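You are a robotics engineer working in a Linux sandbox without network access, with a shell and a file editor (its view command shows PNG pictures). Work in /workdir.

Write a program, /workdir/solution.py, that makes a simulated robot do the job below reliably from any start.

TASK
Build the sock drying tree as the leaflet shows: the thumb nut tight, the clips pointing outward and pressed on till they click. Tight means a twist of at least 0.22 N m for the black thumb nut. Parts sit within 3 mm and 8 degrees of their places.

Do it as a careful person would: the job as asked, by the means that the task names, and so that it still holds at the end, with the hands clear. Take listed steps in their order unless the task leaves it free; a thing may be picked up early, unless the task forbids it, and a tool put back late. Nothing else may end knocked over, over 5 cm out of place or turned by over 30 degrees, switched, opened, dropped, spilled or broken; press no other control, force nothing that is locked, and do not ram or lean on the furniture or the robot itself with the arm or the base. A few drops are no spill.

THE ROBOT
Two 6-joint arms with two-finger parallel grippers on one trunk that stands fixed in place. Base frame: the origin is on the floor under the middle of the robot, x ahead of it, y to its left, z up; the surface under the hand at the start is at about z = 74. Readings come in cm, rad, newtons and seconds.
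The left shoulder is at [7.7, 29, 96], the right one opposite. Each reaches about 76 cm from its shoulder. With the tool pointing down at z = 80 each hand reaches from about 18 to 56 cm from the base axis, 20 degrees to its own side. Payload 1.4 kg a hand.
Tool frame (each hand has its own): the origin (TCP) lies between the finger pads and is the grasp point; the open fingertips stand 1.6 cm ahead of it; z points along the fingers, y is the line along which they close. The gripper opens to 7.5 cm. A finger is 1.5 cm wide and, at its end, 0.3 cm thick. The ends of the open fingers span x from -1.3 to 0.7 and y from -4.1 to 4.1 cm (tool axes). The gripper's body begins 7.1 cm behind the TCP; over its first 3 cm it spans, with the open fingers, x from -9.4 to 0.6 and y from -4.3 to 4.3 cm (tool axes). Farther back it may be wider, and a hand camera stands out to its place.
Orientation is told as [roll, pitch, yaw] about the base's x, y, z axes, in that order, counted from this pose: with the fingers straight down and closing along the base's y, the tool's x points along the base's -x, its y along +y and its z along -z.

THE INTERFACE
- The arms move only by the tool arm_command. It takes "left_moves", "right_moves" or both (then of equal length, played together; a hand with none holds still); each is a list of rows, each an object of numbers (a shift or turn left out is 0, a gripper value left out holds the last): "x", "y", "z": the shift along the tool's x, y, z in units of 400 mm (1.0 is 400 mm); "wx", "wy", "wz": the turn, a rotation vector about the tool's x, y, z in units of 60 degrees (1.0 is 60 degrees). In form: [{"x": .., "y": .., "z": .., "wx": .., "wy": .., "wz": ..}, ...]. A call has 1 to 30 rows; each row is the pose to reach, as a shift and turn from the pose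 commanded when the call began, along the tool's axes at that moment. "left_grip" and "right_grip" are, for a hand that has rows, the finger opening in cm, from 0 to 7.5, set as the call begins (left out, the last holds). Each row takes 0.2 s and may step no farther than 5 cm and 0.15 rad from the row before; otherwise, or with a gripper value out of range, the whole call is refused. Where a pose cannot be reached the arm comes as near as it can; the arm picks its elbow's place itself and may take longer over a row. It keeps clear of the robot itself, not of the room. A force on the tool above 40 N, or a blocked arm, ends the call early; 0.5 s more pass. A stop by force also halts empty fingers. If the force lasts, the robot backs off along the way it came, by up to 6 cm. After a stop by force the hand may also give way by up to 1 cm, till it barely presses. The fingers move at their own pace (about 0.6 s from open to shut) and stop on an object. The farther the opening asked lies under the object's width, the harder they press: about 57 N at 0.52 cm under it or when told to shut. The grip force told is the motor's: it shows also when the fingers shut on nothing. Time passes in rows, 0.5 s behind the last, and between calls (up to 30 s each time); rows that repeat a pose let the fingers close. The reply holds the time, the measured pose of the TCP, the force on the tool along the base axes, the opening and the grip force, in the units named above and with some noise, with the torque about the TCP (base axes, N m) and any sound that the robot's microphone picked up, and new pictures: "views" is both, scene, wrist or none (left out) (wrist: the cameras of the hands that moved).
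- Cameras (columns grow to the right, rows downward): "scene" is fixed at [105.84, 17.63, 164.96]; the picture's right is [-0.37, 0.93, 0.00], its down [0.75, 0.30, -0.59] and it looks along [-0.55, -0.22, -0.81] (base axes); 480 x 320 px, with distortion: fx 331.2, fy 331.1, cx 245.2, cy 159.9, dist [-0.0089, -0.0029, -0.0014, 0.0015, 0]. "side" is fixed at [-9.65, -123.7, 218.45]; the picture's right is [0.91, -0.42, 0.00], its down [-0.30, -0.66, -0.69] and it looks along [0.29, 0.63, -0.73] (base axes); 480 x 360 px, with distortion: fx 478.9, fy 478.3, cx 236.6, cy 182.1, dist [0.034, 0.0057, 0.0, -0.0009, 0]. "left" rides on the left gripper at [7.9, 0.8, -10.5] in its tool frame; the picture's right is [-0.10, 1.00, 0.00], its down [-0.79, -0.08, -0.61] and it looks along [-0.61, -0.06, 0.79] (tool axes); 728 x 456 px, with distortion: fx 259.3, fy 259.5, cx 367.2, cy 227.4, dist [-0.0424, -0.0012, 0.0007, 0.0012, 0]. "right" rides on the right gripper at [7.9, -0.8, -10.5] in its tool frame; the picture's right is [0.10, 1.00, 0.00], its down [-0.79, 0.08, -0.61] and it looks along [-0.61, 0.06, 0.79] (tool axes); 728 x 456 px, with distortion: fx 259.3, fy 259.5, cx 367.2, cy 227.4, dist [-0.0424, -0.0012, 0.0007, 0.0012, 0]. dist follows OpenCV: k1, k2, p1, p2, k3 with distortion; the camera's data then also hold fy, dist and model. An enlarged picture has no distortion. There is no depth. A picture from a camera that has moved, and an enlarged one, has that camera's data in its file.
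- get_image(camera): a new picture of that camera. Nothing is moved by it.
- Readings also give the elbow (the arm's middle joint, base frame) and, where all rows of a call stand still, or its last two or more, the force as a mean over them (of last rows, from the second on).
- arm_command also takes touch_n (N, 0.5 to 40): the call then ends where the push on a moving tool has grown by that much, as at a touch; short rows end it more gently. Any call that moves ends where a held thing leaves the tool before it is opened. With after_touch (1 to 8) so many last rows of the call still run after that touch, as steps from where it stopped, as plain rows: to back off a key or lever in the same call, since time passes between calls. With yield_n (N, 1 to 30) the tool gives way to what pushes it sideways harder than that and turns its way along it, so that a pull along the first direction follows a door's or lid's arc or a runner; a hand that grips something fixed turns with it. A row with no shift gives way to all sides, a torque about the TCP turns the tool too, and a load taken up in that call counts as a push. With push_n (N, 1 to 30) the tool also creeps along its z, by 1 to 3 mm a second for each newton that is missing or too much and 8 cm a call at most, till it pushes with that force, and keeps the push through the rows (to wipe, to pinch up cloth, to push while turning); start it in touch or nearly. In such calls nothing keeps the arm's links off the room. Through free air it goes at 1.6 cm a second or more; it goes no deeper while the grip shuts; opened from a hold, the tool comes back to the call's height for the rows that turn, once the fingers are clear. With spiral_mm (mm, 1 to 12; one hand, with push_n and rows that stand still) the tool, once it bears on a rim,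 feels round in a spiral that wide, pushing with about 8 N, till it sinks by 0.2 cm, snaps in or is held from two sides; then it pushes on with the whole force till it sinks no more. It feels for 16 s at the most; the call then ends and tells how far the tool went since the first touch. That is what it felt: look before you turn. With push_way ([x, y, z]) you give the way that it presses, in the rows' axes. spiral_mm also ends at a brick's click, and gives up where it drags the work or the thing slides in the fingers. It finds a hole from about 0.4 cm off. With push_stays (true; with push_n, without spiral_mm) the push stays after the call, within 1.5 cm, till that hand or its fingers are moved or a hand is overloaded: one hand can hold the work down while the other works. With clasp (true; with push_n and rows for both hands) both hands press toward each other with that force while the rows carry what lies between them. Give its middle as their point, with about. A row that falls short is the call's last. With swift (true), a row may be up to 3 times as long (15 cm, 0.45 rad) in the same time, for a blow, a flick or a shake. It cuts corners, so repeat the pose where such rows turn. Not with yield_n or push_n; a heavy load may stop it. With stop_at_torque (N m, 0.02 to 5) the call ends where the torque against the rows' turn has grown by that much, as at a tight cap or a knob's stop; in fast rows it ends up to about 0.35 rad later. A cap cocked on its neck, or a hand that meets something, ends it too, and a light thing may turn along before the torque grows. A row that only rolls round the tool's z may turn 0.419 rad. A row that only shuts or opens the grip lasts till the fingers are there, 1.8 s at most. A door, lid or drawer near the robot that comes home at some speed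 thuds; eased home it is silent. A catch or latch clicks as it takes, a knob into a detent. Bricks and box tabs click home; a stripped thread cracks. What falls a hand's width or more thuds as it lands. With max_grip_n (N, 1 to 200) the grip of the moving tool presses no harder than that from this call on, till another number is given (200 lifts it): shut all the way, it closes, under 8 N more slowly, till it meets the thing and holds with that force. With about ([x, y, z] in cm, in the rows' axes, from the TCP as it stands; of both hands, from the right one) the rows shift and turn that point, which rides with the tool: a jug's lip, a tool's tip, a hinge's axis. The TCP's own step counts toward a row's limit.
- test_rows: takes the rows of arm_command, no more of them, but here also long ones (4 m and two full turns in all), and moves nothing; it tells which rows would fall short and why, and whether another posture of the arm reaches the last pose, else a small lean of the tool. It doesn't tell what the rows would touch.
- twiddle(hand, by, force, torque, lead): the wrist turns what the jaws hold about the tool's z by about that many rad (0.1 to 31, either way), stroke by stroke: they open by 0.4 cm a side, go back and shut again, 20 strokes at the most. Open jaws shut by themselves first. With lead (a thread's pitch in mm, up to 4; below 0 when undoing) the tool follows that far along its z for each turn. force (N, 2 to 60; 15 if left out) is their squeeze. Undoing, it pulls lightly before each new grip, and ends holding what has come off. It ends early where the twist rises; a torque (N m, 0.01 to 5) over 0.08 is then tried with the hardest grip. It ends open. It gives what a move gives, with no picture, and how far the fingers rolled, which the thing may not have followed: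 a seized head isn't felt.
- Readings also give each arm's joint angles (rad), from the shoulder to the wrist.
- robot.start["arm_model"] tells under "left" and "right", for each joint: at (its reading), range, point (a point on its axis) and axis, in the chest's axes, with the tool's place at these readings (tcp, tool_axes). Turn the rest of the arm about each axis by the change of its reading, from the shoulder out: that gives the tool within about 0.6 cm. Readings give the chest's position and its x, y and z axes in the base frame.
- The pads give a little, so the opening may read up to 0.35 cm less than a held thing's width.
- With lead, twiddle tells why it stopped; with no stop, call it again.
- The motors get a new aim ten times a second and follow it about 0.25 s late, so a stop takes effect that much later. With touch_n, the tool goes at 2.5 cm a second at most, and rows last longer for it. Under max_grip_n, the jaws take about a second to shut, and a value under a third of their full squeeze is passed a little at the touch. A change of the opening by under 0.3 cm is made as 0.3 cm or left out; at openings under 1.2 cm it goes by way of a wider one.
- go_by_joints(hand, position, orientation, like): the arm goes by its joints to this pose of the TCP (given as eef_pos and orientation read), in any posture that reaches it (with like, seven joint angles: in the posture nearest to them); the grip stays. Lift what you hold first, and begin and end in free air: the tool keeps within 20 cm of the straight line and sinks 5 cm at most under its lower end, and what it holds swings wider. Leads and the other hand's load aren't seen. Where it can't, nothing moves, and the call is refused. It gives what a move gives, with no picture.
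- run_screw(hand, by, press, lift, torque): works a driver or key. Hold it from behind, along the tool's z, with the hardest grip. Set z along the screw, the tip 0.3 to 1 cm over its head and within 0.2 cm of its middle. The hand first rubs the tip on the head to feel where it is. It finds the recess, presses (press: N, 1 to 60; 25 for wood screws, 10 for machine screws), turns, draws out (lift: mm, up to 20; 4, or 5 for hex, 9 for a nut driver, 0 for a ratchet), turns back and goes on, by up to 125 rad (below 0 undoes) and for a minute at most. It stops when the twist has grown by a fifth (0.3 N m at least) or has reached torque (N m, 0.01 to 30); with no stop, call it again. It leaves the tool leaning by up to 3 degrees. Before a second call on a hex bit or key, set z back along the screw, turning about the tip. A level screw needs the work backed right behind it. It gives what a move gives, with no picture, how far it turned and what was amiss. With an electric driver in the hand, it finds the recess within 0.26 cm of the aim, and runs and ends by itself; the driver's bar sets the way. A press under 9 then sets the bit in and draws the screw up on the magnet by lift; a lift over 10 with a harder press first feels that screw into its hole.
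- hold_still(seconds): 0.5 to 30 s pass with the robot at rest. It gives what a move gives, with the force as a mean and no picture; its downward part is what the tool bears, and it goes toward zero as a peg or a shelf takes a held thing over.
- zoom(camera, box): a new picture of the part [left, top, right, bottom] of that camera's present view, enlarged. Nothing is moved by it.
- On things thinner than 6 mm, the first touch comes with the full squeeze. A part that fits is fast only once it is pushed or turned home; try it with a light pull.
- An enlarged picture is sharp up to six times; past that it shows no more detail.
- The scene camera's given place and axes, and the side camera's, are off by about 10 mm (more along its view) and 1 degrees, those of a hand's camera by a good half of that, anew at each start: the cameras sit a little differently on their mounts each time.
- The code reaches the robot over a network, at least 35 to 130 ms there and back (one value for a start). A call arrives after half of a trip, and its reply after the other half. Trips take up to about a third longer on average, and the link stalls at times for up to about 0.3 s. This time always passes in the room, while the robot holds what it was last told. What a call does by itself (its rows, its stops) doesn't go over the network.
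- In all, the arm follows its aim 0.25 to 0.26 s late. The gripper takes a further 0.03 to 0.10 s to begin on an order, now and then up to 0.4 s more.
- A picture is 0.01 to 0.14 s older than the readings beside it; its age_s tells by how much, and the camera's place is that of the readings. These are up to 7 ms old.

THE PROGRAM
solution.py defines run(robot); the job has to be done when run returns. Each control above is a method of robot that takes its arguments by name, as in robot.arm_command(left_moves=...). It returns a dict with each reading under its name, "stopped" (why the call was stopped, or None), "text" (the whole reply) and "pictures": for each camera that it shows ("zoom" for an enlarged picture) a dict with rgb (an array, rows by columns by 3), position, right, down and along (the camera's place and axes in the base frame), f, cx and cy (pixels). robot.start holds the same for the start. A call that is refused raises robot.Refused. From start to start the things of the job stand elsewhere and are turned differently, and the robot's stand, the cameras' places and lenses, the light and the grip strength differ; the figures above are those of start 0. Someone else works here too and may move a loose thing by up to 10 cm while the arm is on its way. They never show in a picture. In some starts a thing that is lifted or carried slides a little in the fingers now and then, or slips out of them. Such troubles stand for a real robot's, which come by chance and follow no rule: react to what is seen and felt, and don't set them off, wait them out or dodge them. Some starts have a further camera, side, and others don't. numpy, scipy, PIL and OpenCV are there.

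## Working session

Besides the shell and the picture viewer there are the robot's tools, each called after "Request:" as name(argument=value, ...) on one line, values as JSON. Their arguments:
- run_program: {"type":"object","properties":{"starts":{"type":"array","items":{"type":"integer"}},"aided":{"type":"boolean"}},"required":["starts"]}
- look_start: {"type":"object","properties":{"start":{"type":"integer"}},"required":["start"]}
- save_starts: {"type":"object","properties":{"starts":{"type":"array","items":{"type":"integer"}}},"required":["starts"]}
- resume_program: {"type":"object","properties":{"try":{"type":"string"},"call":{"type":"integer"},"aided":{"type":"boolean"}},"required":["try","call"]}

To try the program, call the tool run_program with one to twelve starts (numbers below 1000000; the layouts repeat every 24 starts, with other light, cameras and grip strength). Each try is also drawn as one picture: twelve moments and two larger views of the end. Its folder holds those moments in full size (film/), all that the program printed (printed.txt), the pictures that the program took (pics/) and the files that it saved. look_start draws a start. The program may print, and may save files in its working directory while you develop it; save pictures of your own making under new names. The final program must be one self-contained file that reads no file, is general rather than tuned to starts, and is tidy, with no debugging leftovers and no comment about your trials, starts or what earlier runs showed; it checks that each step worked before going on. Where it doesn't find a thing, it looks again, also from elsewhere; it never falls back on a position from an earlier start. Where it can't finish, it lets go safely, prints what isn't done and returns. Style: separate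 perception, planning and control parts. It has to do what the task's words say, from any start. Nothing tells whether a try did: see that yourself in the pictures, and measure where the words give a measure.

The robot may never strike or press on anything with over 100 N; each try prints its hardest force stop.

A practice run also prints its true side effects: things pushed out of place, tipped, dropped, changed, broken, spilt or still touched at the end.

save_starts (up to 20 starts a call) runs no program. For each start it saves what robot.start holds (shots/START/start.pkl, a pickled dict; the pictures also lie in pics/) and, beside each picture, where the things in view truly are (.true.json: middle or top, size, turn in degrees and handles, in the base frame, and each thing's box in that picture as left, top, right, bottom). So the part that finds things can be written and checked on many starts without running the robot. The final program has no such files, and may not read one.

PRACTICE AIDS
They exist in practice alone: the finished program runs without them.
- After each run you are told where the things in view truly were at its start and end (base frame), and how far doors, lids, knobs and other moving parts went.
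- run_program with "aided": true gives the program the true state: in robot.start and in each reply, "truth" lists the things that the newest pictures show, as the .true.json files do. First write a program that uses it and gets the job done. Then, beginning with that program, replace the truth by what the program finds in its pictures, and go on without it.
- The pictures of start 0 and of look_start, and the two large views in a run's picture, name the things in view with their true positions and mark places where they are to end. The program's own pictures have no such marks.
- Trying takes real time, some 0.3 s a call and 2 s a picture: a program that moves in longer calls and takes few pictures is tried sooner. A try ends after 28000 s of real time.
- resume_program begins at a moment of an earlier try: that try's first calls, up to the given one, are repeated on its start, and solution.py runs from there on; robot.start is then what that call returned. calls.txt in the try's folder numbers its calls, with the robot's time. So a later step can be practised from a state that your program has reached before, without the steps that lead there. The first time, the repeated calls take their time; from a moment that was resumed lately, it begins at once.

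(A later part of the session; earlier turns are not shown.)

Request:
run_program(starts=[125,129,123,114,115,118,109,140,100,104,110,111])

```text
start 125: the program ran to its end; ended at 2176 s after 1139 calls; force stops 0; side effects: none; picture: runs/034_start125/film.png
truly, at the start (base frame, cm): drying tree stand middle [50.0, -17.0, 83.1], turned -90.0 degrees; drip collar middle [56.6, -62.4, 75.5], turned -5.0 degrees; yellow hub middle [39.1, 9.6, 76.1], turned -128.0 degrees; green arm middle [36.3, -24.8, 74.7], turned -101.0 degrees; green arm middle [33.4, -7.3, 74.7], turned -69.0 degrees; green arm middle [65.9, 15.8, 74.7], turned 19.0 degrees; green arm middle [53.3, 3.0, 74.7], turned -102.0 degrees; green arm middle [62.7, -2.1, 74.7], turned 50.0 degrees; green arm middle [63.5, -23.3, 74.7], turned -87.0 degrees; blue clamp collar middle [53.8, 13.9, 75.2], turned -173.0 degrees; orange sock clip middle [43.9, -31.9, 74.6], turned 100.0 degrees; orange sock clip middle [55.8, -32.2, 74.6], turned -157.0 degrees; orange sock clip middle [46.4, -51.1, 74.6], turned -14.0 degrees; orange sock clip middle [66.8, -38.9, 74.6], turned -91.0 degrees; orange sock clip middle [34.5, -40.3, 74.6], turned 101.0 degrees; orange sock clip middle [48.0, -43.2, 74.6], turned 91.0 degrees
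truly, at the end (base frame, cm): drying tree stand middle [36.0, -3.4, 83.1], turned -93.0 degrees; drip collar middle [36.0, -3.4, 77.3], turned 76.0 degrees; yellow hub middle [35.9, -3.4, 88.1], turned -154.0 degrees; green arm middle [36.3, 2.8, 87.3], turned 86.0 degrees; green arm middle [41.1, -6.7, 87.3], turned -32.0 degrees; green arm middle [30.4, -6.2, 87.3], turned -152.0 degrees; green arm middle [35.6, -9.5, 87.3], turned -93.0 degrees; green arm middle [41.4, -0.6, 87.3], turned 27.0 degrees; green arm middle [30.9, 0.1, 87.3], turned 146.0 degrees; blue clamp collar middle [35.9, -3.3, 89.2], turned 153.0 degrees; orange sock clip middle [25.6, 3.7, 87.7], turned 146.0 degrees; orange sock clip middle [36.8, 9.1, 87.7], turned 86.0 degrees; orange sock clip middle [46.5, -10.1, 87.7], turned -32.0 degrees; orange sock clip middle [47.1, 2.3, 87.7], turned 27.0 degrees; orange sock clip middle [24.8, -9.1, 87.7], turned -153.0 degrees; orange sock clip middle [35.2, -15.9, 87.7], turned -94.0 degrees
The sock drying tree is built.

start 129: the program ran to its end; ended at 2279 s after 1212 calls; force stops 0; side effects: none; picture: runs/034_start129/film.png
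truly, at the start (base frame, cm): drying tree stand middle [42.7, -8.5, 83.1], turned 87.0 degrees; drip collar middle [52.3, -52.4, 75.5], turned 113.0 degrees; yellow hub middle [30.5, 22.3, 76.1], turned 122.0 degrees; green arm middle [24.8, 5.3, 74.7], turned 9.0 degrees; green arm middle [28.6, -7.2, 74.7], turned -58.0 degrees; green arm middle [37.2, 6.5, 74.7], turned 99.0 degrees; green arm middle [41.9, 6.2, 74.7], turned -93.0 degrees; green arm middle [56.0, 6.1, 74.7], turned 170.0 degrees; green arm middle [57.4, 14.4, 74.7], turned -130.0 degrees; blue clamp collar middle [56.1, 26.5, 75.2], turned 67.0 degrees; orange sock clip middle [45.9, -32.7, 74.6], turned 76.0 degrees; orange sock clip middle [33.6, -42.9, 74.6], turned 115.0 degrees; orange sock clip middle [42.4, -21.9, 74.6], turned -100.0 degrees; orange sock clip middle [60.8, -40.8, 74.6], turned -8.0 degrees; orange sock clip middle [21.8, -43.3, 74.6], turned -69.0 degrees; orange sock clip middle [54.5, -22.1, 74.6], turned 137.0 degrees
truly, at the end (base frame, cm): drying tree stand middle [38.9, -2.8, 83.1], turned 88.0 degrees; drip collar middle [38.9, -2.8, 77.3], turned -142.0 degrees; yellow hub middle [38.9, -2.8, 88.1], turned 84.0 degrees; green arm middle [33.3, -5.3, 87.3], turned -155.0 degrees; green arm middle [43.9, -6.4, 87.3], turned -36.0 degrees; green arm middle [44.5, -0.2, 87.3], turned 25.0 degrees; green arm middle [38.2, -8.9, 87.3], turned -96.0 degrees; green arm middle [34.0, 0.9, 87.3], turned 143.0 degrees; green arm middle [39.5, 3.3, 87.3], turned 84.0 degrees; blue clamp collar middle [38.9, -2.8, 89.2], turned 29.0 degrees; orange sock clip middle [49.1, -10.1, 87.7], turned -35.0 degrees; orange sock clip middle [27.5, -8.0, 87.7], turned -156.0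 degrees; orange sock clip middle [40.2, 9.7, 87.7], turned 84.0 degrees; orange sock clip middle [28.9, 4.8, 87.7], turned 143.0 degrees; orange sock clip middle [50.3, 2.4, 87.7], turned 25.0 degrees; orange sock clip middle [37.6, -15.3, 87.7], turned -96.0 degrees
Trying again: the arm is not as it was seen.
Trying again: the arm is not as it was seen.
Trying again: the clip doesn't go all the way down.
The sock drying tree is built.

start 123: the program ran to its end; ended at 2003 s after 1085 calls; force stops 0; side effects: none; picture: runs/034_start123/film.png
truly, at the start (base frame, cm): drying tree stand middle [36.0, -6.5, 83.1], turned -102.0 degrees; drip collar middle [24.2, -47.2, 75.5], turned -178.0 degrees; yellow hub middle [26.0, 38.3, 76.1], turned -41.0 degrees; green arm middle [20.5, -3.0, 74.7], turned -44.0 degrees; green arm middle [25.9, 15.4, 74.7], turned 71.0 degrees; green arm middle [51.8, 7.7, 74.7], turned -85.0 degrees; green arm middle [43.4, 21.8, 74.7], turned -114.0 degrees; green arm middle [49.8, 27.5, 74.7], turned -89.0 degrees; green arm middle [58.5, 32.5, 74.7], turned -110.0 degrees; blue clamp collar middle [43.0, 33.5, 75.2], turned 99.0 degrees; orange sock clip middle [18.9, 6.8, 74.6], turned 50.0 degrees; orange sock clip middle [32.2, 10.9, 74.6], turned 81.0 degrees; orange sock clip middle [33.4, -31.0, 74.6], turned -14.0 degrees; orange sock clip middle [37.8, 8.6, 74.6], turned 154.0 degrees; orange sock clip middle [38.6, -22.9, 74.6], turned -76.0 degrees; orange sock clip middle [57.0, -35.7, 74.6], turned -179.0 degrees
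truly, at the end (base frame, cm): drying tree stand middle [35.6, -2.1, 83.1], turned -98.0 degrees; drip collar middle [35.6, -2.2, 77.3], turned 171.0 degrees; yellow hub middle [35.6, -2.1, 88.1], turned -160.0 degrees; green arm middle [40.3, -6.1, 87.3], turned -40.0 degrees; green arm middle [41.3, 0.0, 87.3], turned 20.0 degrees; green arm middle [34.6, -8.2, 87.3], turned -99.0 degrees; green arm middle [30.9, 1.8, 87.3], turned 140.0 degrees; green arm middle [36.7, 3.9, 87.3], turned 79.0 degrees; green arm middle [29.8, -4.2, 87.3], turned -160.0 degrees; blue clamp collar middle [35.6, -2.1, 89.2], turned 40.0 degrees; orange sock clip middle [37.9, 10.2, 87.7], turned 79.0 degrees; orange sock clip middle [45.2, -10.2, 87.7], turned -40.0 degrees; orange sock clip middle [26.1, 6.0, 87.7], turned 139.0 degrees; orange sock clip middle [47.3, 2.2, 87.7], turned 20.0 degrees; orange sock clip middle [33.6, -14.5, 87.7], turned -99.0 degrees; orange sock clip middle [23.9, -6.4, 87.7], turned -160.0 degrees
Trying again: the arm is not as it was seen.
The sock drying tree is built.

start 114: the program ran to its end; ended at 2107 s after 1148 calls; force stops 0; side effects: none; picture: runs/034_start114/film.png
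truly, at the start (base frame, cm): drying tree stand middle [41.0, -11.9, 83.1], turned -90.0 degrees; drip collar middle [43.1, -56.9, 75.5], turned 23.0 degrees; yellow hub middle [33.5, 25.7, 76.1], turned -28.0 degrees; green arm middle [31.6, 3.7, 74.7], turned 32.0 degrees; green arm middle [25.9, -4.2, 74.7], turned 4.0 degrees; green arm middle [58.0, 4.7, 74.7], turned -106.0 degrees; green arm middle [46.6, 5.9, 74.7], turned -103.0 degrees; green arm middle [54.2, 14.7, 74.7], turned 171.0 degrees; green arm middle [50.8, 25.2, 74.7], turned -15.0 degrees; blue clamp collar middle [49.2, 36.0, 75.2], turned -170.0 degrees; orange sock clip middle [35.2, -43.5, 74.6], turned 64.0 degrees; orange sock clip middle [29.8, -25.6, 74.6], turned 33.0 degrees; orange sock clip middle [30.6, -37.7, 74.6], turned -95.0 degrees; orange sock clip middle [57.3, -32.1, 74.6], turned -115.0 degrees; orange sock clip middle [57.5, -14.0, 74.6], turned -171.0 degrees; orange sock clip middle [47.4, -39.4, 74.6], turned -176.0 degrees
truly, at the end (base frame, cm): drying tree stand middle [36.0, -10.5, 83.1], turned -102.0 degrees; drip collar middle [36.1, -10.5, 77.3], turned 128.0 degrees; yellow hub middle [36.0, -10.5, 88.1], turned -102.0 degrees; green arm middle [42.0, -8.6, 87.3], turned 18.0 degrees; green arm middle [37.5, -4.4, 87.3], turned 76.0 degrees; green arm middle [30.2, -12.3, 87.3], turned -163.0 degrees; green arm middle [34.7, -16.5, 87.3], turned -102.0 degrees; green arm middle [31.4, -6.5, 87.3], turned 140.0 degrees; green arm middle [40.6, -14.6, 87.3], turned -42.0 degrees; blue clamp collar middle [36.0, -10.5, 89.2], turned 128.0 degrees; orange sock clip middle [48.0, -6.7, 87.7], turned 18.0 degrees; orange sock clip middle [26.5, -2.4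, 87.7], turned 140.0 degrees; orange sock clip middle [45.4, -18.8, 87.7], turned -42.0 degrees; orange sock clip middle [39.1, 1.8, 87.7], turned 76.0 degrees; orange sock clip middle [33.4, -22.7, 87.7], turned -102.0 degrees; orange sock clip middle [24.1, -14.2, 87.7], turned -163.0 degrees
Trying again: the clip doesn't go all the way down.
Trying again: the clip doesn't go all the way down.
Trying again: the clip doesn't go on.
The sock drying tree is built.

start 115: the program ran to its end; ended at 1859 s after 1027 calls; force stops 0; side effects: none; picture: runs/034_start115/film.png
truly, at the start (base frame, cm): drying tree stand middle [32.4, -27.5, 83.1], turned 167.0 degrees; drip collar middle [58.8, -62.7, 75.5], turned 129.0 degrees; yellow hub middle [39.2, 31.2, 76.1], turned -168.0 degrees; green arm middle [42.0, 3.7, 74.7], turned 164.0 degrees; green arm middle [61.8, -2.9, 74.7], turned -127.0 degrees; green arm middle [33.1, 11.4, 74.7], turned 8.0 degrees; green arm middle [47.2, -12.6, 74.7], turned -12.0 degrees; green arm middle [31.9, -7.4, 74.7], turned 137.0 degrees; green arm middle [55.0, 11.9, 74.7], turned -84.0 degrees; blue clamp collar middle [64.1, 12.9, 75.2], turned 11.0 degrees; orange sock clip middle [51.8, -22.5, 74.6], turned 97.0 degrees; orange sock clip middle [43.7, -42.5, 74.6], turned -172.0 degrees; orange sock clip middle [47.7, -36.1, 74.6], turned 143.0 degrees; orange sock clip middle [60.8, -22.5, 74.6], turned -32.0 degrees; orange sock clip middle [62.7, -15.4, 74.6], turned 54.0 degrees; orange sock clip middle [62.9, -40.9, 74.6], turned 91.0 degrees
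truly, at the end (base frame, cm): drying tree stand middle [35.6, -3.7, 83.1], turned -179.0 degrees; drip collar middle [35.6, -3.7, 77.3], turned -126.0 degrees; yellow hub middle [35.6, -3.6, 88.1], turned -179.0 degrees; green arm middle [32.6, 1.7, 87.3], turned 120.0 degrees; green arm middle [29.5, -3.6, 87.3], turned -180.0 degrees; green arm middle [38.8, -8.9, 87.3], turned -59.0 degrees; green arm middle [38.7, 1.7, 87.3], turned 60.0 degrees; green arm middle [41.7, -3.5, 87.3], turned 1.0 degrees; green arm middle [32.6, -9.0, 87.3], turned -120.0 degrees; blue clamp collar middle [35.6, -3.6, 89.2], turned -22.0 degrees; orange sock clip middle [29.4, 7.2, 87.7], turned 120.0 degrees; orange sock clip middle [23.1, -3.6, 87.7], turned 180.0 degrees; orange sock clip middle [29.4, -14.5, 87.7], turned -120.0 degrees; orange sock clip middle [41.9, 7.2, 87.7], turned 60.0 degrees; orange sock clip middle [48.1, -3.5, 87.7], turned 1.0 degrees; orange sock clip middle [42.0, -14.4, 87.7], turned -59.0 degrees
The sock drying tree is built.

start 118: the program ran to its end; ended at 1896 s after 1035 calls; force stops 0; side effects: none; picture: runs/034_start118/film.png
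truly, at the start (base frame, cm): drying tree stand middle [41.6, 0.2, 83.1], turned -161.0 degrees; drip collar middle [54.8, -48.3, 75.5], turned 69.0 degrees; yellow hub middle [37.1, 46.7, 76.1], turned 74.0 degrees; green arm middle [52.2, 29.2, 74.7], turned 174.0 degrees; green arm middle [28.7, -1.2, 74.7], turned -91.0 degrees; green arm middle [57.4, 18.4, 74.7], turned 115.0 degrees; green arm middle [59.4, 6.2, 74.7], turned -138.0 degrees; green arm middle [71.7, 32.8, 74.7], turned 87.0 degrees; green arm middle [43.1, 16.9, 74.7], turned 148.0 degrees; blue clamp collar middle [52.6, 44.3, 75.2], turned -70.0 degrees; orange sock clip middle [58.4, -9.9, 74.6], turned 1.0 degrees; orange sock clip middle [40.0, -17.4, 74.6], turned -157.0 degrees; orange sock clip middle [27.5, -39.1, 74.6], turned -127.0 degrees; orange sock clip middle [37.4, -44.0, 74.6], turned 134.0 degrees; orange sock clip middle [47.2, -26.0, 74.6], turned 113.0 degrees; orange sock clip middle [30.3, -17.7, 74.6], turned -156.0 degrees
truly, at the end (base frame, cm): drying tree stand middle [35.2, -3.6, 83.1], turned -176.0 degrees; drip collar middle [35.2, -3.6, 77.3], turned 112.0 degrees; yellow hub middle [35.2, -3.6, 88.1], turned 3.0 degrees; green arm middle [29.0, -4.0, 87.3], turned -177.0 degrees; green arm middle [38.5, -8.8, 87.3], turned -57.0 degrees; green arm middle [37.9, 1.9, 87.3], turned 64.0 degrees; green arm middle [32.4, -9.1, 87.3], turned -116.0 degrees; green arm middle [41.3, -3.3, 87.3], turned 3.0 degrees; green arm middle [31.8, 1.5, 87.3], turned 123.0 degrees; blue clamp collar middle [35.2, -3.6, 89.2], turned -128.0 degrees; orange sock clip middle [41.9, -14.2, 87.7], turned -58.0 degrees; orange sock clip middle [29.6, -14.8, 87.7], turned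 -116.0 degrees; orange sock clip middle [28.4, 6.9, 87.7], turned 123.0 degrees; orange sock clip middle [22.7, -4.3, 87.7], turned -177.0 degrees; orange sock clip middle [47.7, -3.0, 87.7], turned 3.0 degrees; orange sock clip middle [40.7, 7.6, 87.7], turned 64.0 degrees
The sock drying tree is built.

start 109: the program ran to its end; ended at 1826 s after 1012 calls; force stops 0; side effects: none; picture: runs/034_start109/film.png
truly, at the start (base frame, cm): drying tree stand middle [50.0, -2.0, 83.1], turned -90.0 degrees; drip collar middle [65.9, -45.8, 75.5], turned 76.0 degrees; yellow hub middle [42.5, 49.4, 76.1], turned 105.0 degrees; green arm middle [39.1, 28.1, 74.7], turned 111.0 degrees; green arm middle [39.4, 4.5, 74.7], turned 89.0 degrees; green arm middle [38.8, 19.3, 74.7], turned 19.0 degrees; green arm middle [56.6, 33.0, 74.7], turned 164.0 degrees; green arm middle [56.8, 14.2, 74.7], turned 164.0 degrees; green arm middle [72.8, 30.9, 74.7], turned 172.0 degrees; blue clamp collar middle [46.5, 11.2, 75.2], turned 106.0 degrees; orange sock clip middle [48.5, -42.4, 74.6], turned -73.0 degrees; orange sock clip middle [50.3, -27.7, 74.6], turned 171.0 degrees; orange sock clip middle [62.2, -14.7, 74.6], turned 28.0 degrees; orange sock clip middle [33.4, -3.8, 74.6], turned -142.0 degrees; orange sock clip middle [40.7, -18.7, 74.6], turned 9.0 degrees; orange sock clip middle [53.5, -19.3, 74.6], turned 73.0 degrees
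truly, at the end (base frame, cm): drying tree stand middle [36.6, -5.3, 83.1], turned -107.0 degrees; drip collar middle [36.7, -5.3, 77.3], turned 117.0 degrees; yellow hub middle [36.6, -5.3, 88.1], turned 12.0 degrees; green arm middle [32.5, -0.7, 87.3], turned 131.0 degrees; green arm middle [42.6, -3.9, 87.3], turned 13.0 degrees; green arm middle [40.7, -9.8, 87.3], turned -48.0 degrees; green arm middle [38.6, 0.6, 87.3], turned 71.0 degrees; green arm middle [30.5, -6.6, 87.3], turned -168.0 degrees; green arm middle [34.8, -11.2, 87.3], turned -106.0 degrees; blue clamp collar middle [36.6, -5.3, 89.2], turned 87.0 degrees; orange sock clip middle [28.3, 4.1, 87.7], turned 131.0 degrees; orange sock clip middle [33.1, -17.3, 87.7], turned -105.0 degrees; orange sock clip middle [48.8, -2.5, 87.7], turned 12.0 degrees; orange sock clip middle [24.3, -8.0, 87.7], turned -168.0 degrees; orange sock clip middle [45.0, -14.5, 87.7], turned -48.0 degrees; orange sock clip middle [40.6, 6.6, 87.7], turned 71.0 degrees
The sock drying tree is built.

start 140: the program ran to its end; ended at 1751 s after 988 calls; force stops 0; side effects: none; picture: runs/034_start140/film.png
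truly, at the start (base frame, cm): drying tree stand middle [53.6, -6.5, 83.1], turned -7.0 degrees; drip collar middle [56.3, -32.9, 75.5], turned 87.0 degrees; yellow hub middle [39.2, 34.0, 76.1], turned -110.0 degrees; green arm middle [58.5, 9.1, 74.7], turned 123.0 degrees; green arm middle [33.9, 14.2, 74.7], turned 46.0 degrees; green arm middle [43.2, 15.9, 74.7], turned -114.0 degrees; green arm middle [39.7, 3.4, 74.7], turned 73.0 degrees; green arm middle [53.8, 28.1, 74.7], turned -137.0 degrees; green arm middle [71.8, 22.6, 74.7], turned 137.0 degrees; blue clamp collar middle [52.7, 38.0, 75.2], turned 6.0 degrees; orange sock clip middle [34.6, -43.8, 74.6], turned -12.0 degrees; orange sock clip middle [39.7, -31.8, 74.6], turned 26.0 degrees; orange sock clip middle [36.7, -15.0, 74.6], turned 27.0 degrees; orange sock clip middle [37.7, -24.4, 74.6], turned -59.0 degrees; orange sock clip middle [74.5, -33.7, 74.6], turned 140.0 degrees; orange sock clip middle [51.7, -20.8, 74.6], turned 109.0 degrees
truly, at the end (base frame, cm): drying tree stand middle [36.3, -3.2, 83.1], turned -16.0 degrees; drip collar middle [36.3, -3.3, 77.3], turned 143.0 degrees; yellow hub middle [36.4, -3.2, 88.1], turned -139.0 degrees; green arm middle [35.2, 2.8, 87.3], turned 101.0 degrees; green arm middle [42.1, -5.1, 87.3], turned -18.0 degrees; green arm middle [37.6, -9.2, 87.3], turned -78.0 degrees; green arm middle [41.0, 0.8, 87.3], turned 41.0 degrees; green arm middle [30.6, -1.2, 87.3], turned 161.0 degrees; green arm middle [31.7, -7.2, 87.3], turned -139.0 degrees; blue clamp collar middle [36.3, -3.1, 89.2], turned -60.0 degrees; orange sock clip middle [38.9, -15.5, 87.7], turned -79.0 degrees; orange sock clip middle [24.5, 0.9, 87.7], turned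 161.0 degrees; orange sock clip middle [48.2, -7.2, 87.7], turned -19.0 degrees; orange sock clip middle [34.0, 9.1, 87.7], turned 102.0 degrees; orange sock clip middle [45.8, 5.0, 87.7], turned 41.0 degrees; orange sock clip middle [26.9, -11.4, 87.7], turned -139.0 degrees
Trying again: the drip collar is not as it was seen.
Trying again: the arm slipped out of the left hand.
The sock drying tree is built.

start 100: the program ran to its end; ended at 2049 s after 1107 calls; force stops 0; side effects: none; picture: runs/034_start100/film.png
truly, at the start (base frame, cm): drying tree stand middle [39.2, -1.3, 83.1], turned -90.0 degrees; drip collar middle [24.5, -45.2, 75.5], turned -142.0 degrees; yellow hub middle [31.5, 41.1, 76.1], turned 14.0 degrees; green arm middle [24.4, 0.2, 74.7], turned 137.0 degrees; green arm middle [30.0, 16.4, 74.7], turned 102.0 degrees; green arm middle [20.6, 28.2, 74.7], turned 97.0 degrees; green arm middle [37.7, 17.8, 74.7], turned 50.0 degrees; green arm middle [68.9, 28.0, 74.7], turned 10.0 degrees; green arm middle [50.2, 21.4, 74.7], turned 145.0 degrees; blue clamp collar middle [49.8, 43.9, 75.2], turned 143.0 degrees; orange sock clip middle [54.8, -12.6, 74.6], turned 77.0 degrees; orange sock clip middle [22.5, -19.1, 74.6], turned -40.0 degrees; orange sock clip middle [46.7, -38.1, 74.6], turned 152.0 degrees; orange sock clip middle [37.2, 9.6, 74.6], turned 168.0 degrees; orange sock clip middle [56.2, -1.5, 74.6], turned 81.0 degrees; orange sock clip middle [48.8, -14.8, 74.6], turned 168.0 degrees
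truly, at the end (base frame, cm): drying tree stand middle [34.5, -3.5, 83.1], turned -91.0 degrees; drip collar middle [34.5, -3.5, 77.3], turned 24.0 degrees; yellow hub middle [34.5, -3.5, 88.1], turned -91.0 degrees; green arm middle [29.2, -0.3, 87.3], turned 149.0 degrees; green arm middle [29.2, -6.6, 87.3], turned -148.0 degrees; green arm middle [39.9, -0.5, 87.3], turned 29.0 degrees; green arm middle [39.8, -6.6, 87.3], turned -31.0 degrees; green arm middle [34.4, -9.6, 87.3], turned -91.0 degrees; green arm middle [34.7, 2.7, 87.3], turned 88.0 degrees; blue clamp collar middle [34.5, -3.5, 89.2], turned 81.0 degrees; orange sock clip middle [34.9, 9.0, 87.7], turned 88.0 degrees; orange sock clip middle [45.5, 2.5, 87.7], turned 28.0 degrees; orange sock clip middle [34.3, -16.0, 87.7], turned -90.0 degrees; orange sock clip middle [23.8, 3.0, 87.7], turned 149.0 degrees; orange sock clip middle [45.2, -9.9, 87.7], turned -31.0 degrees; orange sock clip middle [23.8, -9.9, 87.7], turned -148.0 degrees
Trying again: the right arm was stopped: out of reach.
Trying again: the clip is not as it was seen.
Trying again: the clip is not as it was seen.
Trying again: the clip slipped out of the right hand.
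Trying again: the clip can't be mounted as it is held.
The sock drying tree is built.

start 104: the program ran to its end; ended at 1713 s after 967 calls; force stops 0; side effects: none; picture: runs/034_start104/film.png
truly, at the start (base frame, cm): drying tree stand middle [37.9, -12.4, 83.1], turned -91.0 degrees; drip collar middle [56.8, -49.2, 75.5], turned -41.0 degrees; yellow hub middle [27.5, 32.4, 76.1], turned 103.0 degrees; green arm middle [29.6, 1.6, 74.7], turned -140.0 degrees; green arm middle [41.9, 30.8, 74.7], turned -70.0 degrees; green arm middle [36.4, 13.8, 74.7], turned 70.0 degrees; green arm middle [47.6, 21.0, 74.7], turned -33.0 degrees; green arm middle [43.5, 1.4, 74.7], turned 172.0 degrees; green arm middle [55.3, 0.5, 74.7], turned -94.0 degrees; blue clamp collar middle [59.7, 20.9, 75.2], turned -19.0 degrees; orange sock clip middle [46.3, -34.4, 74.6], turned -169.0 degrees; orange sock clip middle [24.9, -14.0, 74.6], turned -34.0 degrees; orange sock clip middle [54.7, -24.8, 74.6], turned -108.0 degrees; orange sock clip middle [28.8, -40.4, 74.6], turned -9.0 degrees; orange sock clip middle [48.1, -25.5, 74.6], turned 44.0 degrees; orange sock clip middle [32.1, -27.3, 74.6], turned 49.0 degrees
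truly, at the end (base frame, cm): drying tree stand middle [35.1, -4.1, 83.1], turned -91.0 degrees; drip collar middle [35.1, -4.1, 77.3], turned 2.0 degrees; yellow hub middle [35.1, -4.0, 88.1], turned -32.0 degrees; green arm middle [34.9, -10.2, 87.3], turned -92.0 degrees; green arm middle [29.6, -6.9, 87.3], turned -152.0 degrees; green arm middle [29.9, -0.7, 87.3], turned 148.0 degrees; green arm middle [40.3, -7.3, 87.3], turned -31.0 degrees; green arm middle [35.5, 2.1, 87.3], turned 86.0 degrees; green arm middle [40.6, -1.2, 87.3], turned 27.0 degrees; blue clamp collar middle [35.1, -4.0, 89.2], turned -53.0 degrees; orange sock clip middle [24.0, -9.9, 87.7], turned -152.0 degrees; orange sock clip middle [24.5, 2.7, 87.7], turned 148.0 degrees; orange sock clip middle [34.6, -16.6, 87.7], turned -92.0 degrees; orange sock clip middle [46.2, 1.8, 87.7], turned 27.0 degrees; orange sock clip middle [45.7, -10.6, 87.7], turned -31.0 degrees; orange sock clip middle [35.9, 8.5, 87.7], turned 86.0 degrees
The sock drying tree is built.

start 110: the program ran to its end; ended at 2058 s after 1126 calls; force stops 0; side effects: none; picture: runs/034_start110/film.png
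truly, at the start (base frame, cm): drying tree stand middle [56.6, -2.2, 83.1], turned 114.0 degrees; drip collar middle [70.4, -45.1, 75.5], turned -20.0 degrees; yellow hub middle [35.0, 33.2, 76.1], turned -166.0 degrees; green arm middle [36.5, -4.4, 74.7], turned -45.0 degrees; green arm middle [39.5, 14.5, 74.7], turned -104.0 degrees; green arm middle [50.8, 17.5, 74.7], turned -11.0 degrees; green arm middle [36.4, 6.1, 74.7], turned 9.0 degrees; green arm middle [71.7, 33.6, 74.7], turned 168.0 degrees; green arm middle [67.0, 25.2, 74.7], turned -146.0 degrees; blue clamp collar middle [47.7, 28.0, 75.2], turned -4.0 degrees; orange sock clip middle [48.3, -17.0, 74.6], turned -143.0 degrees; orange sock clip middle [47.8, -43.0, 74.6], turned -144.0 degrees; orange sock clip middle [41.9, -34.3, 74.6], turned -35.0 degrees; orange sock clip middle [66.9, -27.1, 74.6], turned 131.0 degrees; orange sock clip middle [36.5, -13.8, 74.6], turned 135.0 degrees; orange sock clip middle [62.1, -19.0, 74.6], turned 164.0 degrees
truly, at the end (base frame, cm): drying tree stand middle [35.8, -3.5, 83.1], turned 104.0 degrees; drip collar middle [35.7, -3.5, 77.3], turned 33.0 degrees; yellow hub middle [35.8, -3.5, 88.1], turned 160.0 degrees; green arm middle [36.9, -9.6, 87.3], turned -79.0 degrees; green arm middle [31.1, -7.5, 87.3], turned -140.0 degrees; green arm middle [41.5, -5.7, 87.3], turned -20.0 degrees; green arm middle [40.5, 0.5, 87.3], turned 41.0 degrees; green arm middle [30.1, -1.4, 87.3], turned 159.0 degrees; green arm middle [34.9, 2.6, 87.3], turned 98.0 degrees; blue clamp collar middle [35.8, -3.5, 89.2], turned -42.0 degrees; orange sock clip middle [26.2, -11.6, 87.7], turned -140.0 degrees; orange sock clip middle [38.1, -15.8, 87.7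], turned -79.0 degrees; orange sock clip middle [33.9, 8.9, 87.7], turned 99.0 degrees; orange sock clip middle [45.3, 4.6, 87.7], turned 40.0 degrees; orange sock clip middle [24.1, 0.9, 87.7], turned 159.0 degrees; orange sock clip middle [47.5, -7.9, 87.7], turned -20.0 degrees
Trying again: the arm doesn't go all the way down.
The sock drying tree is built.

start 111: the program ran to its end; ended at 2070 s after 1073 calls; force stops 0; side effects: none; picture: runs/034_start111/film.png
truly, at the start (base frame, cm): drying tree stand middle [53.5, -8.3, 83.1], turned -139.0 degrees; drip collar middle [56.0, -37.0, 75.5], turned 24.0 degrees; yellow hub middle [53.7, 43.6, 76.1], turned -2.0 degrees; green arm middle [32.6, 1.6, 74.7], turned 87.0 degrees; green arm middle [40.4, 33.1, 74.7], turned 102.0 degrees; green arm middle [49.5, 13.7, 74.7], turned -106.0 degrees; green arm middle [37.0, 17.5, 74.7], turned 175.0 degrees; green arm middle [63.0, 8.4, 74.7], turned -154.0 degrees; green arm middle [56.2, 26.7, 74.7], turned -37.0 degrees; blue clamp collar middle [67.3, 26.4, 75.2], turned -9.0 degrees; orange sock clip middle [36.7, -10.0, 74.6], turned 13.0 degrees; orange sock clip middle [30.6, -21.6, 74.6], turned -82.0 degrees; orange sock clip middle [38.8, -4.3, 74.6], turned -91.0 degrees; orange sock clip middle [67.1, -21.7, 74.6], turned 91.0 degrees; orange sock clip middle [40.1, -25.3, 74.6], turned -44.0 degrees; orange sock clip middle [67.5, -36.7, 74.6], turned 80.0 degrees
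truly, at the end (base frame, cm): drying tree stand middle [36.1, -3.3, 83.1], turned -139.0 degrees; drip collar middle [36.1, -3.3, 77.3], turned 98.0 degrees; yellow hub middle [36.1, -3.3, 88.1], turned -83.0 degrees; green arm middle [41.1, 0.4, 87.3], turned 36.0 degrees; green arm middle [31.2, -7.0, 87.3], turned -143.0 degrees; green arm middle [36.9, -9.4, 87.3], turned -83.0 degrees; green arm middle [30.5, -0.8, 87.3], turned 157.0 degrees; green arm middle [35.6, 2.9, 87.3], turned 94.0 degrees; green arm middle [41.8, -5.7, 87.3], turned -23.0 degrees; blue clamp collar middle [36.1, -3.2, 89.2], turned -62.0 degrees; orange sock clip middle [24.6, 1.7, 87.7], turned 157.0 degrees; orange sock clip middle [26.1, -10.8, 87.7], turned -144.0 degrees; orange sock clip middle [47.6, -8.2, 87.7], turned -24.0 degrees; orange sock clip middle [46.3, 4.1, 87.7], turned 36.0 degrees; orange sock clip middle [35.2, 9.2, 87.7], turned 94.0 degrees; orange sock clip middle [37.7, -15.7, 87.7], turned -83.0 degrees
Trying again: the clip is not as it was seen.
The sock drying tree is built.
```

```bash
cd /workdir && cat dev/ev.py | head -50; python3 dev/ev.py 034 2>&1 | cut -c1-220 | tail -60; ls runs/034_start125; cat runs/034_start125/printed.txt | cut -c1-300
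```

```text
#!/usr/bin/env python3
# compact event line per run: usage ev.py RUNPREFIX
import sys,glob,re
for d in sorted(glob.glob('/workdir/runs/'+sys.argv[1]+'*'),key=lambda s:(s.split('_')[0],int(s.split('start')[1]))):
    out=[]
    for l in open(d+'/dbg/log.txt'):
        w=l.split()
        if len(w)<3 or w[1]!='##': continue
        k=w[2]
        if k=='mount': out.append(f'\n   {w[0]} M:{w[3]}')  if False else out.append(f'| {w[0]}:{w[3]}')
        elif k=='stuck': out.append(f's{float(w[3]):.0f}')
        elif k=='put': out.append(f'[{w[4]}]')
        elif k=='TROUBLE': out.append(f'<{w[0]} '+' '.join(w[3:]).split('[')[0].replace('the ','')[:34]+'>')
        elif k=='press' and 'snap' in l: out.append('snap'+w[3])
        elif k=='reply' and 'snap' not in l: out.append(f'!{w[0]}'+' '.join(w[3:])[:50])
    print(d.split('/')[-1],re.sub(r'(s\d+)( \1)+',lambda m:f'{m.group(1)}x{len(m.group(0).split())}',' '.join(out)))
034_start100 [clip] [clip] !136None ["right hand out of reach, approached as far  <136 right arm was stopped: out of reac> [arm] <164 clip is not as it was seen > <170 clip is not as it was seen > [clip] | 221:drip | 278
034_start104 [arm] [arm] [clip] | 170:drip | 221:hub | 257:arm | 286:arm | 315:arm | 345:arm | 375:arm [arm] | 419:arm | 449:clamp [thumb] | 500:thumb | 745:clip snap14 | 778:clip snap16 | 813:clip snap16 | 849:clip snap
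034_start109 [clip] [clip] [arm] [drip] | 205:drip | 257:hub | 294:arm | 324:arm | 353:arm | 381:arm | 409:arm [arm] | 456:arm | 486:clamp s2 [thumb] | 545:thumb | 795:clip snap18 | 831:clip snap16 | 869:clip snap16 | 90
034_start110 [clip] [arm] [clip] [arm] [drip] | 218:drip s10 | 280:hub | 318:arm | 350:arm | 377:arm | 408:arm <434 arm doesn't go all way down > [arm] | 453:arm [arm] | 498:arm [arm] | 548:arm | 575:clamp | 609:thumb | 
034_start111 [arm] [clip] <138 clip is not as it was seen > [clip] [arm] | 210:drip | 263:hub | 309:arm | 341:arm | 371:arm | 405:arm | 436:arm s1 | 477:arm [clamp] | 522:clamp | 559:thumb | 813:clip snap14 | 852:clip sn
034_start114 [clip] [arm] [clip] [arm] | 194:drip | 246:hub | 285:arm | 312:arm | 342:arm | 370:arm | 399:arm | 427:arm | 459:clamp | 495:thumb | 748:clip <774 clip doesn't go all way down > [clip] | 794:clip snap14 | 82
034_start115 [arm] [arm] [arm] [arm] | 201:drip | 254:hub | 291:arm | 320:arm | 352:arm | 378:arm | 408:arm | 442:arm [clamp] | 494:clamp | 530:thumb | 786:clip snap16 | 825:clip snap14 | 860:clip snap16 | 897:clip s1 sn
034_start118 [arm] [clip] [clip] [clip] [arm] | 213:drip | 267:hub | 304:arm | 331:arm | 358:arm | 388:arm | 419:arm [arm] | 466:arm | 492:clamp [thumb] | 548:thumb | 797:clip snap16 | 833:clip snap16 | 873:clip snap12 |
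034_start123 [clip] [clip] [arm] [clip] | 202:drip | 258:hub | 296:arm | 328:arm | 356:arm | 384:arm | 419:arm <441 arm is not as it was seen > [arm] [arm] [arm] | 506:arm | 537:clamp | 573:thumb | 826:clip snap16 | 861:
034_start125 [hub] [arm] [arm] | 216:drip s10 | 280:hub | 321:arm | 348:arm | 378:arm | 411:arm [arm] | 462:arm [arm] | 515:arm | 552:clamp [thumb] | 616:thumb | 875:clip snap14 | 913:clip snap16 | 951:clip snap16 | 992:
034_start129 [arm] [arm] [arm] <157 arm is not as it was seen > [arm] [arm] [arm] | 250:drip | 306:hub | 347:arm <376 arm is not as it was seen > [arm] [arm] [arm] | 460:arm | 489:arm | 520:arm | 548:arm | 576:arm | 604:
034_start140 [clip] [arm] <148 drip collar is not as it was seen > | 160:drip | 213:hub | 252:arm | 280:arm | 310:arm | 339:arm | 370:arm !397stopped in row 5 (left hand): the held thing left  <397 arm slipped out of lef
calls.txt
dbg
film
film.png
pics
printed.txt
solution.py
The sock drying tree is built.
```

View /workdir/runs/034_start125/film.png

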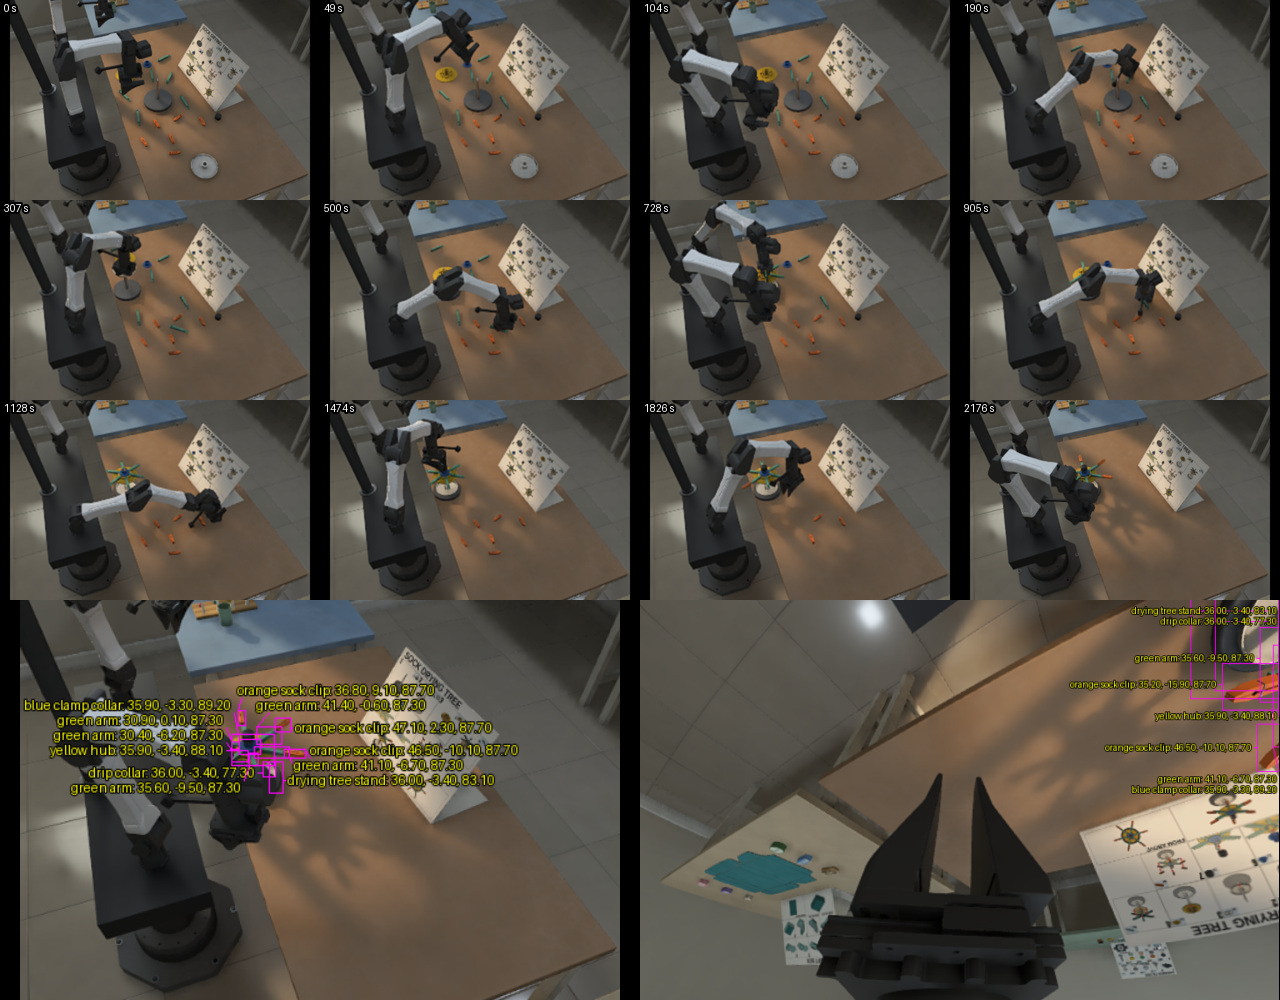

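```bash
cd /workdir && for d in runs/034_*; do echo -n "$(basename $d): "; grep '## turn' $d/dbg/log.txt | tail -3 | awk '{printf "%s/%s ",$5,$6}'; grep '## nut' $d/dbg/log.txt | tail -1 | cut -c12-60 | tr '\n' ' '; grep '## nut' $d/dbg/log.txt | wc -l | tr '\n' ' '; grep 'time real' $d/dbg/log.txt | tail -1 | cut -c8-; done; grep -h '## reply' runs/034_*/dbg/log.txt | cut -c9-150 | sort | uniq -c | sort -rn | head; grep TROUBLE runs/034_*/dbg/log.txt | cut -c1-170
```

```text
034_start100: 0.27/0.22 0.39/0.34 0.52/0.47  [ 0.11 -0.07 -0.03] 12  time real 3943 cpu 94 sim 2049
034_start104: 0.3/0.25 0.41/0.36 0.4/0.35  [ 0.1   0.04 -0.18] 11  time real 3566 cpu 81 sim 1713
034_start109: 0.31/0.26 0.38/0.33 0.43/0.38  [-0.13  0.15 -0.11] 11  time real 3623 cpu 89 sim 1826
034_start110: 0.4/0.36 0.41/0.355 0.53/0.475  [-0.14  0.02 -0.11] 12  time real 3999 cpu 101 sim 2058
034_start111: 0.53/0.48 0.54/0.485 0.54/0.485  [0.15 0.06 0.02] 12  time real 4028 cpu 88 sim 2070
034_start114: 0.42/0.38 0.36/0.32 0.44/0.4  [ 0.21  0.08 -0.11] 12  time real 4464 cpu 98 sim 2107
034_start115: 0.26/0.205 0.39/0.335 0.47/0.415  [ 0.06  0.01 -0.04] 12  time real 3783 cpu 90 sim 1859
034_start118: 0.26/0.21 0.46/0.41 0.45/0.4  [-0.03 -0.01  0.03] 11  time real 3817 cpu 80 sim 1896
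034_start123: 0.35/0.295 0.37/0.315 0.48/0.42  [0.1  0.04 0.01] 11  time real 3891 cpu 111 sim 2003
034_start125: 0.4/0.36 0.37/0.33 0.45/0.41  [-0.    0.01 -0.02] 11  time real 3907 cpu 102 sim 2176
034_start129: 0.35/0.31 0.35/0.31 0.46/0.42  [ 0.   -0.02 -0.  ] 11  time real 4236 cpu 126 sim 2279
034_start140: 0.3/0.25 0.41/0.36 0.42/0.37  [ 0.06  0.   -0.07] 11  time real 3588 cpu 74 sim 1751
     72 reply None ['heard: snap']
      1 reply stopped in row 5 (left hand): the held thing left the tool; the commanded pose is now the measured one ['stopped in row 5 (left hand): t
      1 reply None ["right hand out of reach, approached as far as the arm can: row 5 (row 5: the arm would meet the robot's body; short by 0.7 cm and
runs/034_start100/dbg/log.txt: 136 ## TROUBLE the right arm was stopped: out of reach ['build', 'set_up_stand', 'take', 'close_on', 'glide', 'follow', '_send']
runs/034_start100/dbg/log.txt: 164 ## TROUBLE the clip is not as it was seen ['build', 'set_up_stand', 'take', 'approach']
runs/034_start100/dbg/log.txt: 170 ## TROUBLE the clip is not as it was seen ['build', 'set_up_stand', 'take', 'approach']
runs/034_start100/dbg/log.txt:1047 ## TROUBLE the clip slipped out of the right hand ['build', 'advance', 'put_down', 'glide', 'follow', '_send']
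runs/034_start100/dbg/log.txt:1061 ## TROUBLE the clip can't be mounted as it is held ['build', 'advance', 'mount']
runs/034_start110/dbg/log.txt: 434 ## TROUBLE the arm doesn't go all the way down ['build', 'advance', 'mount', 'lower_home']
runs/034_start111/dbg/log.txt: 138 ## TROUBLE the clip is not as it was seen ['build', 'set_up_stand', 'take', 'approach']
runs/034_start114/dbg/log.txt: 774 ## TROUBLE the clip doesn't go all the way down ['build', 'advance', 'mount', 'lower_home']
runs/034_start114/dbg/log.txt: 854 ## TROUBLE the clip doesn't go all the way down ['build', 'advance', 'mount', 'lower_home']
runs/034_start114/dbg/log.txt:1095 ## TROUBLE the clip doesn't go on ['build', 'advance', 'mount', 'pass_gate']
runs/034_start123/dbg/log.txt: 441 ## TROUBLE the arm is not as it was seen ['build', 'advance', 'take', 'approach']
runs/034_start129/dbg/log.txt: 157 ## TROUBLE the arm is not as it was seen ['build', 'set_up_stand', 'take', 'approach']
runs/034_start129/dbg/log.txt: 376 ## TROUBLE the arm is not as it was seen ['build', 'advance', 'take', 'approach']
runs/034_start129/dbg/log.txt: 996 ## TROUBLE the clip doesn't go all the way down ['build', 'advance', 'mount', 'lower_home']
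runs/034_start140/dbg/log.txt: 148 ## TROUBLE the drip collar is not as it was seen ['build', 'advance', 'take', 'approach']
runs/034_start140/dbg/log.txt: 397 ## TROUBLE the arm slipped out of the left hand ['build', 'advance', 'take', 'glide', 'follow', '_send']
```

```bash
cd /workdir && ls -ld --time-style=full-iso runs/034_*/printed.txt | awk '{print $7,$9}' | sort; uptime
```

```text
16:48:52.143356199 runs/034_start104/printed.txt
16:49:15.369157762 runs/034_start140/printed.txt
16:49:46.312055464 runs/034_start109/printed.txt
16:53:00.191211537 runs/034_start115/printed.txt
16:53:37.449913626 runs/034_start118/printed.txt
16:53:44.922728251 runs/034_start123/printed.txt
16:55:05.813372379 runs/034_start125/printed.txt
16:55:09.653252355 runs/034_start100/printed.txt
16:56:03.877923930 runs/034_start111/printed.txt
16:56:34.551276589 runs/034_start110/printed.txt
16:59:31.914688529 runs/034_start129/printed.txt
17:03:19.605852407 runs/034_start114/printed.txt
 19:58:28 up 12:55,  0 users,  load average: 0.00, 0.01, 0.00
```

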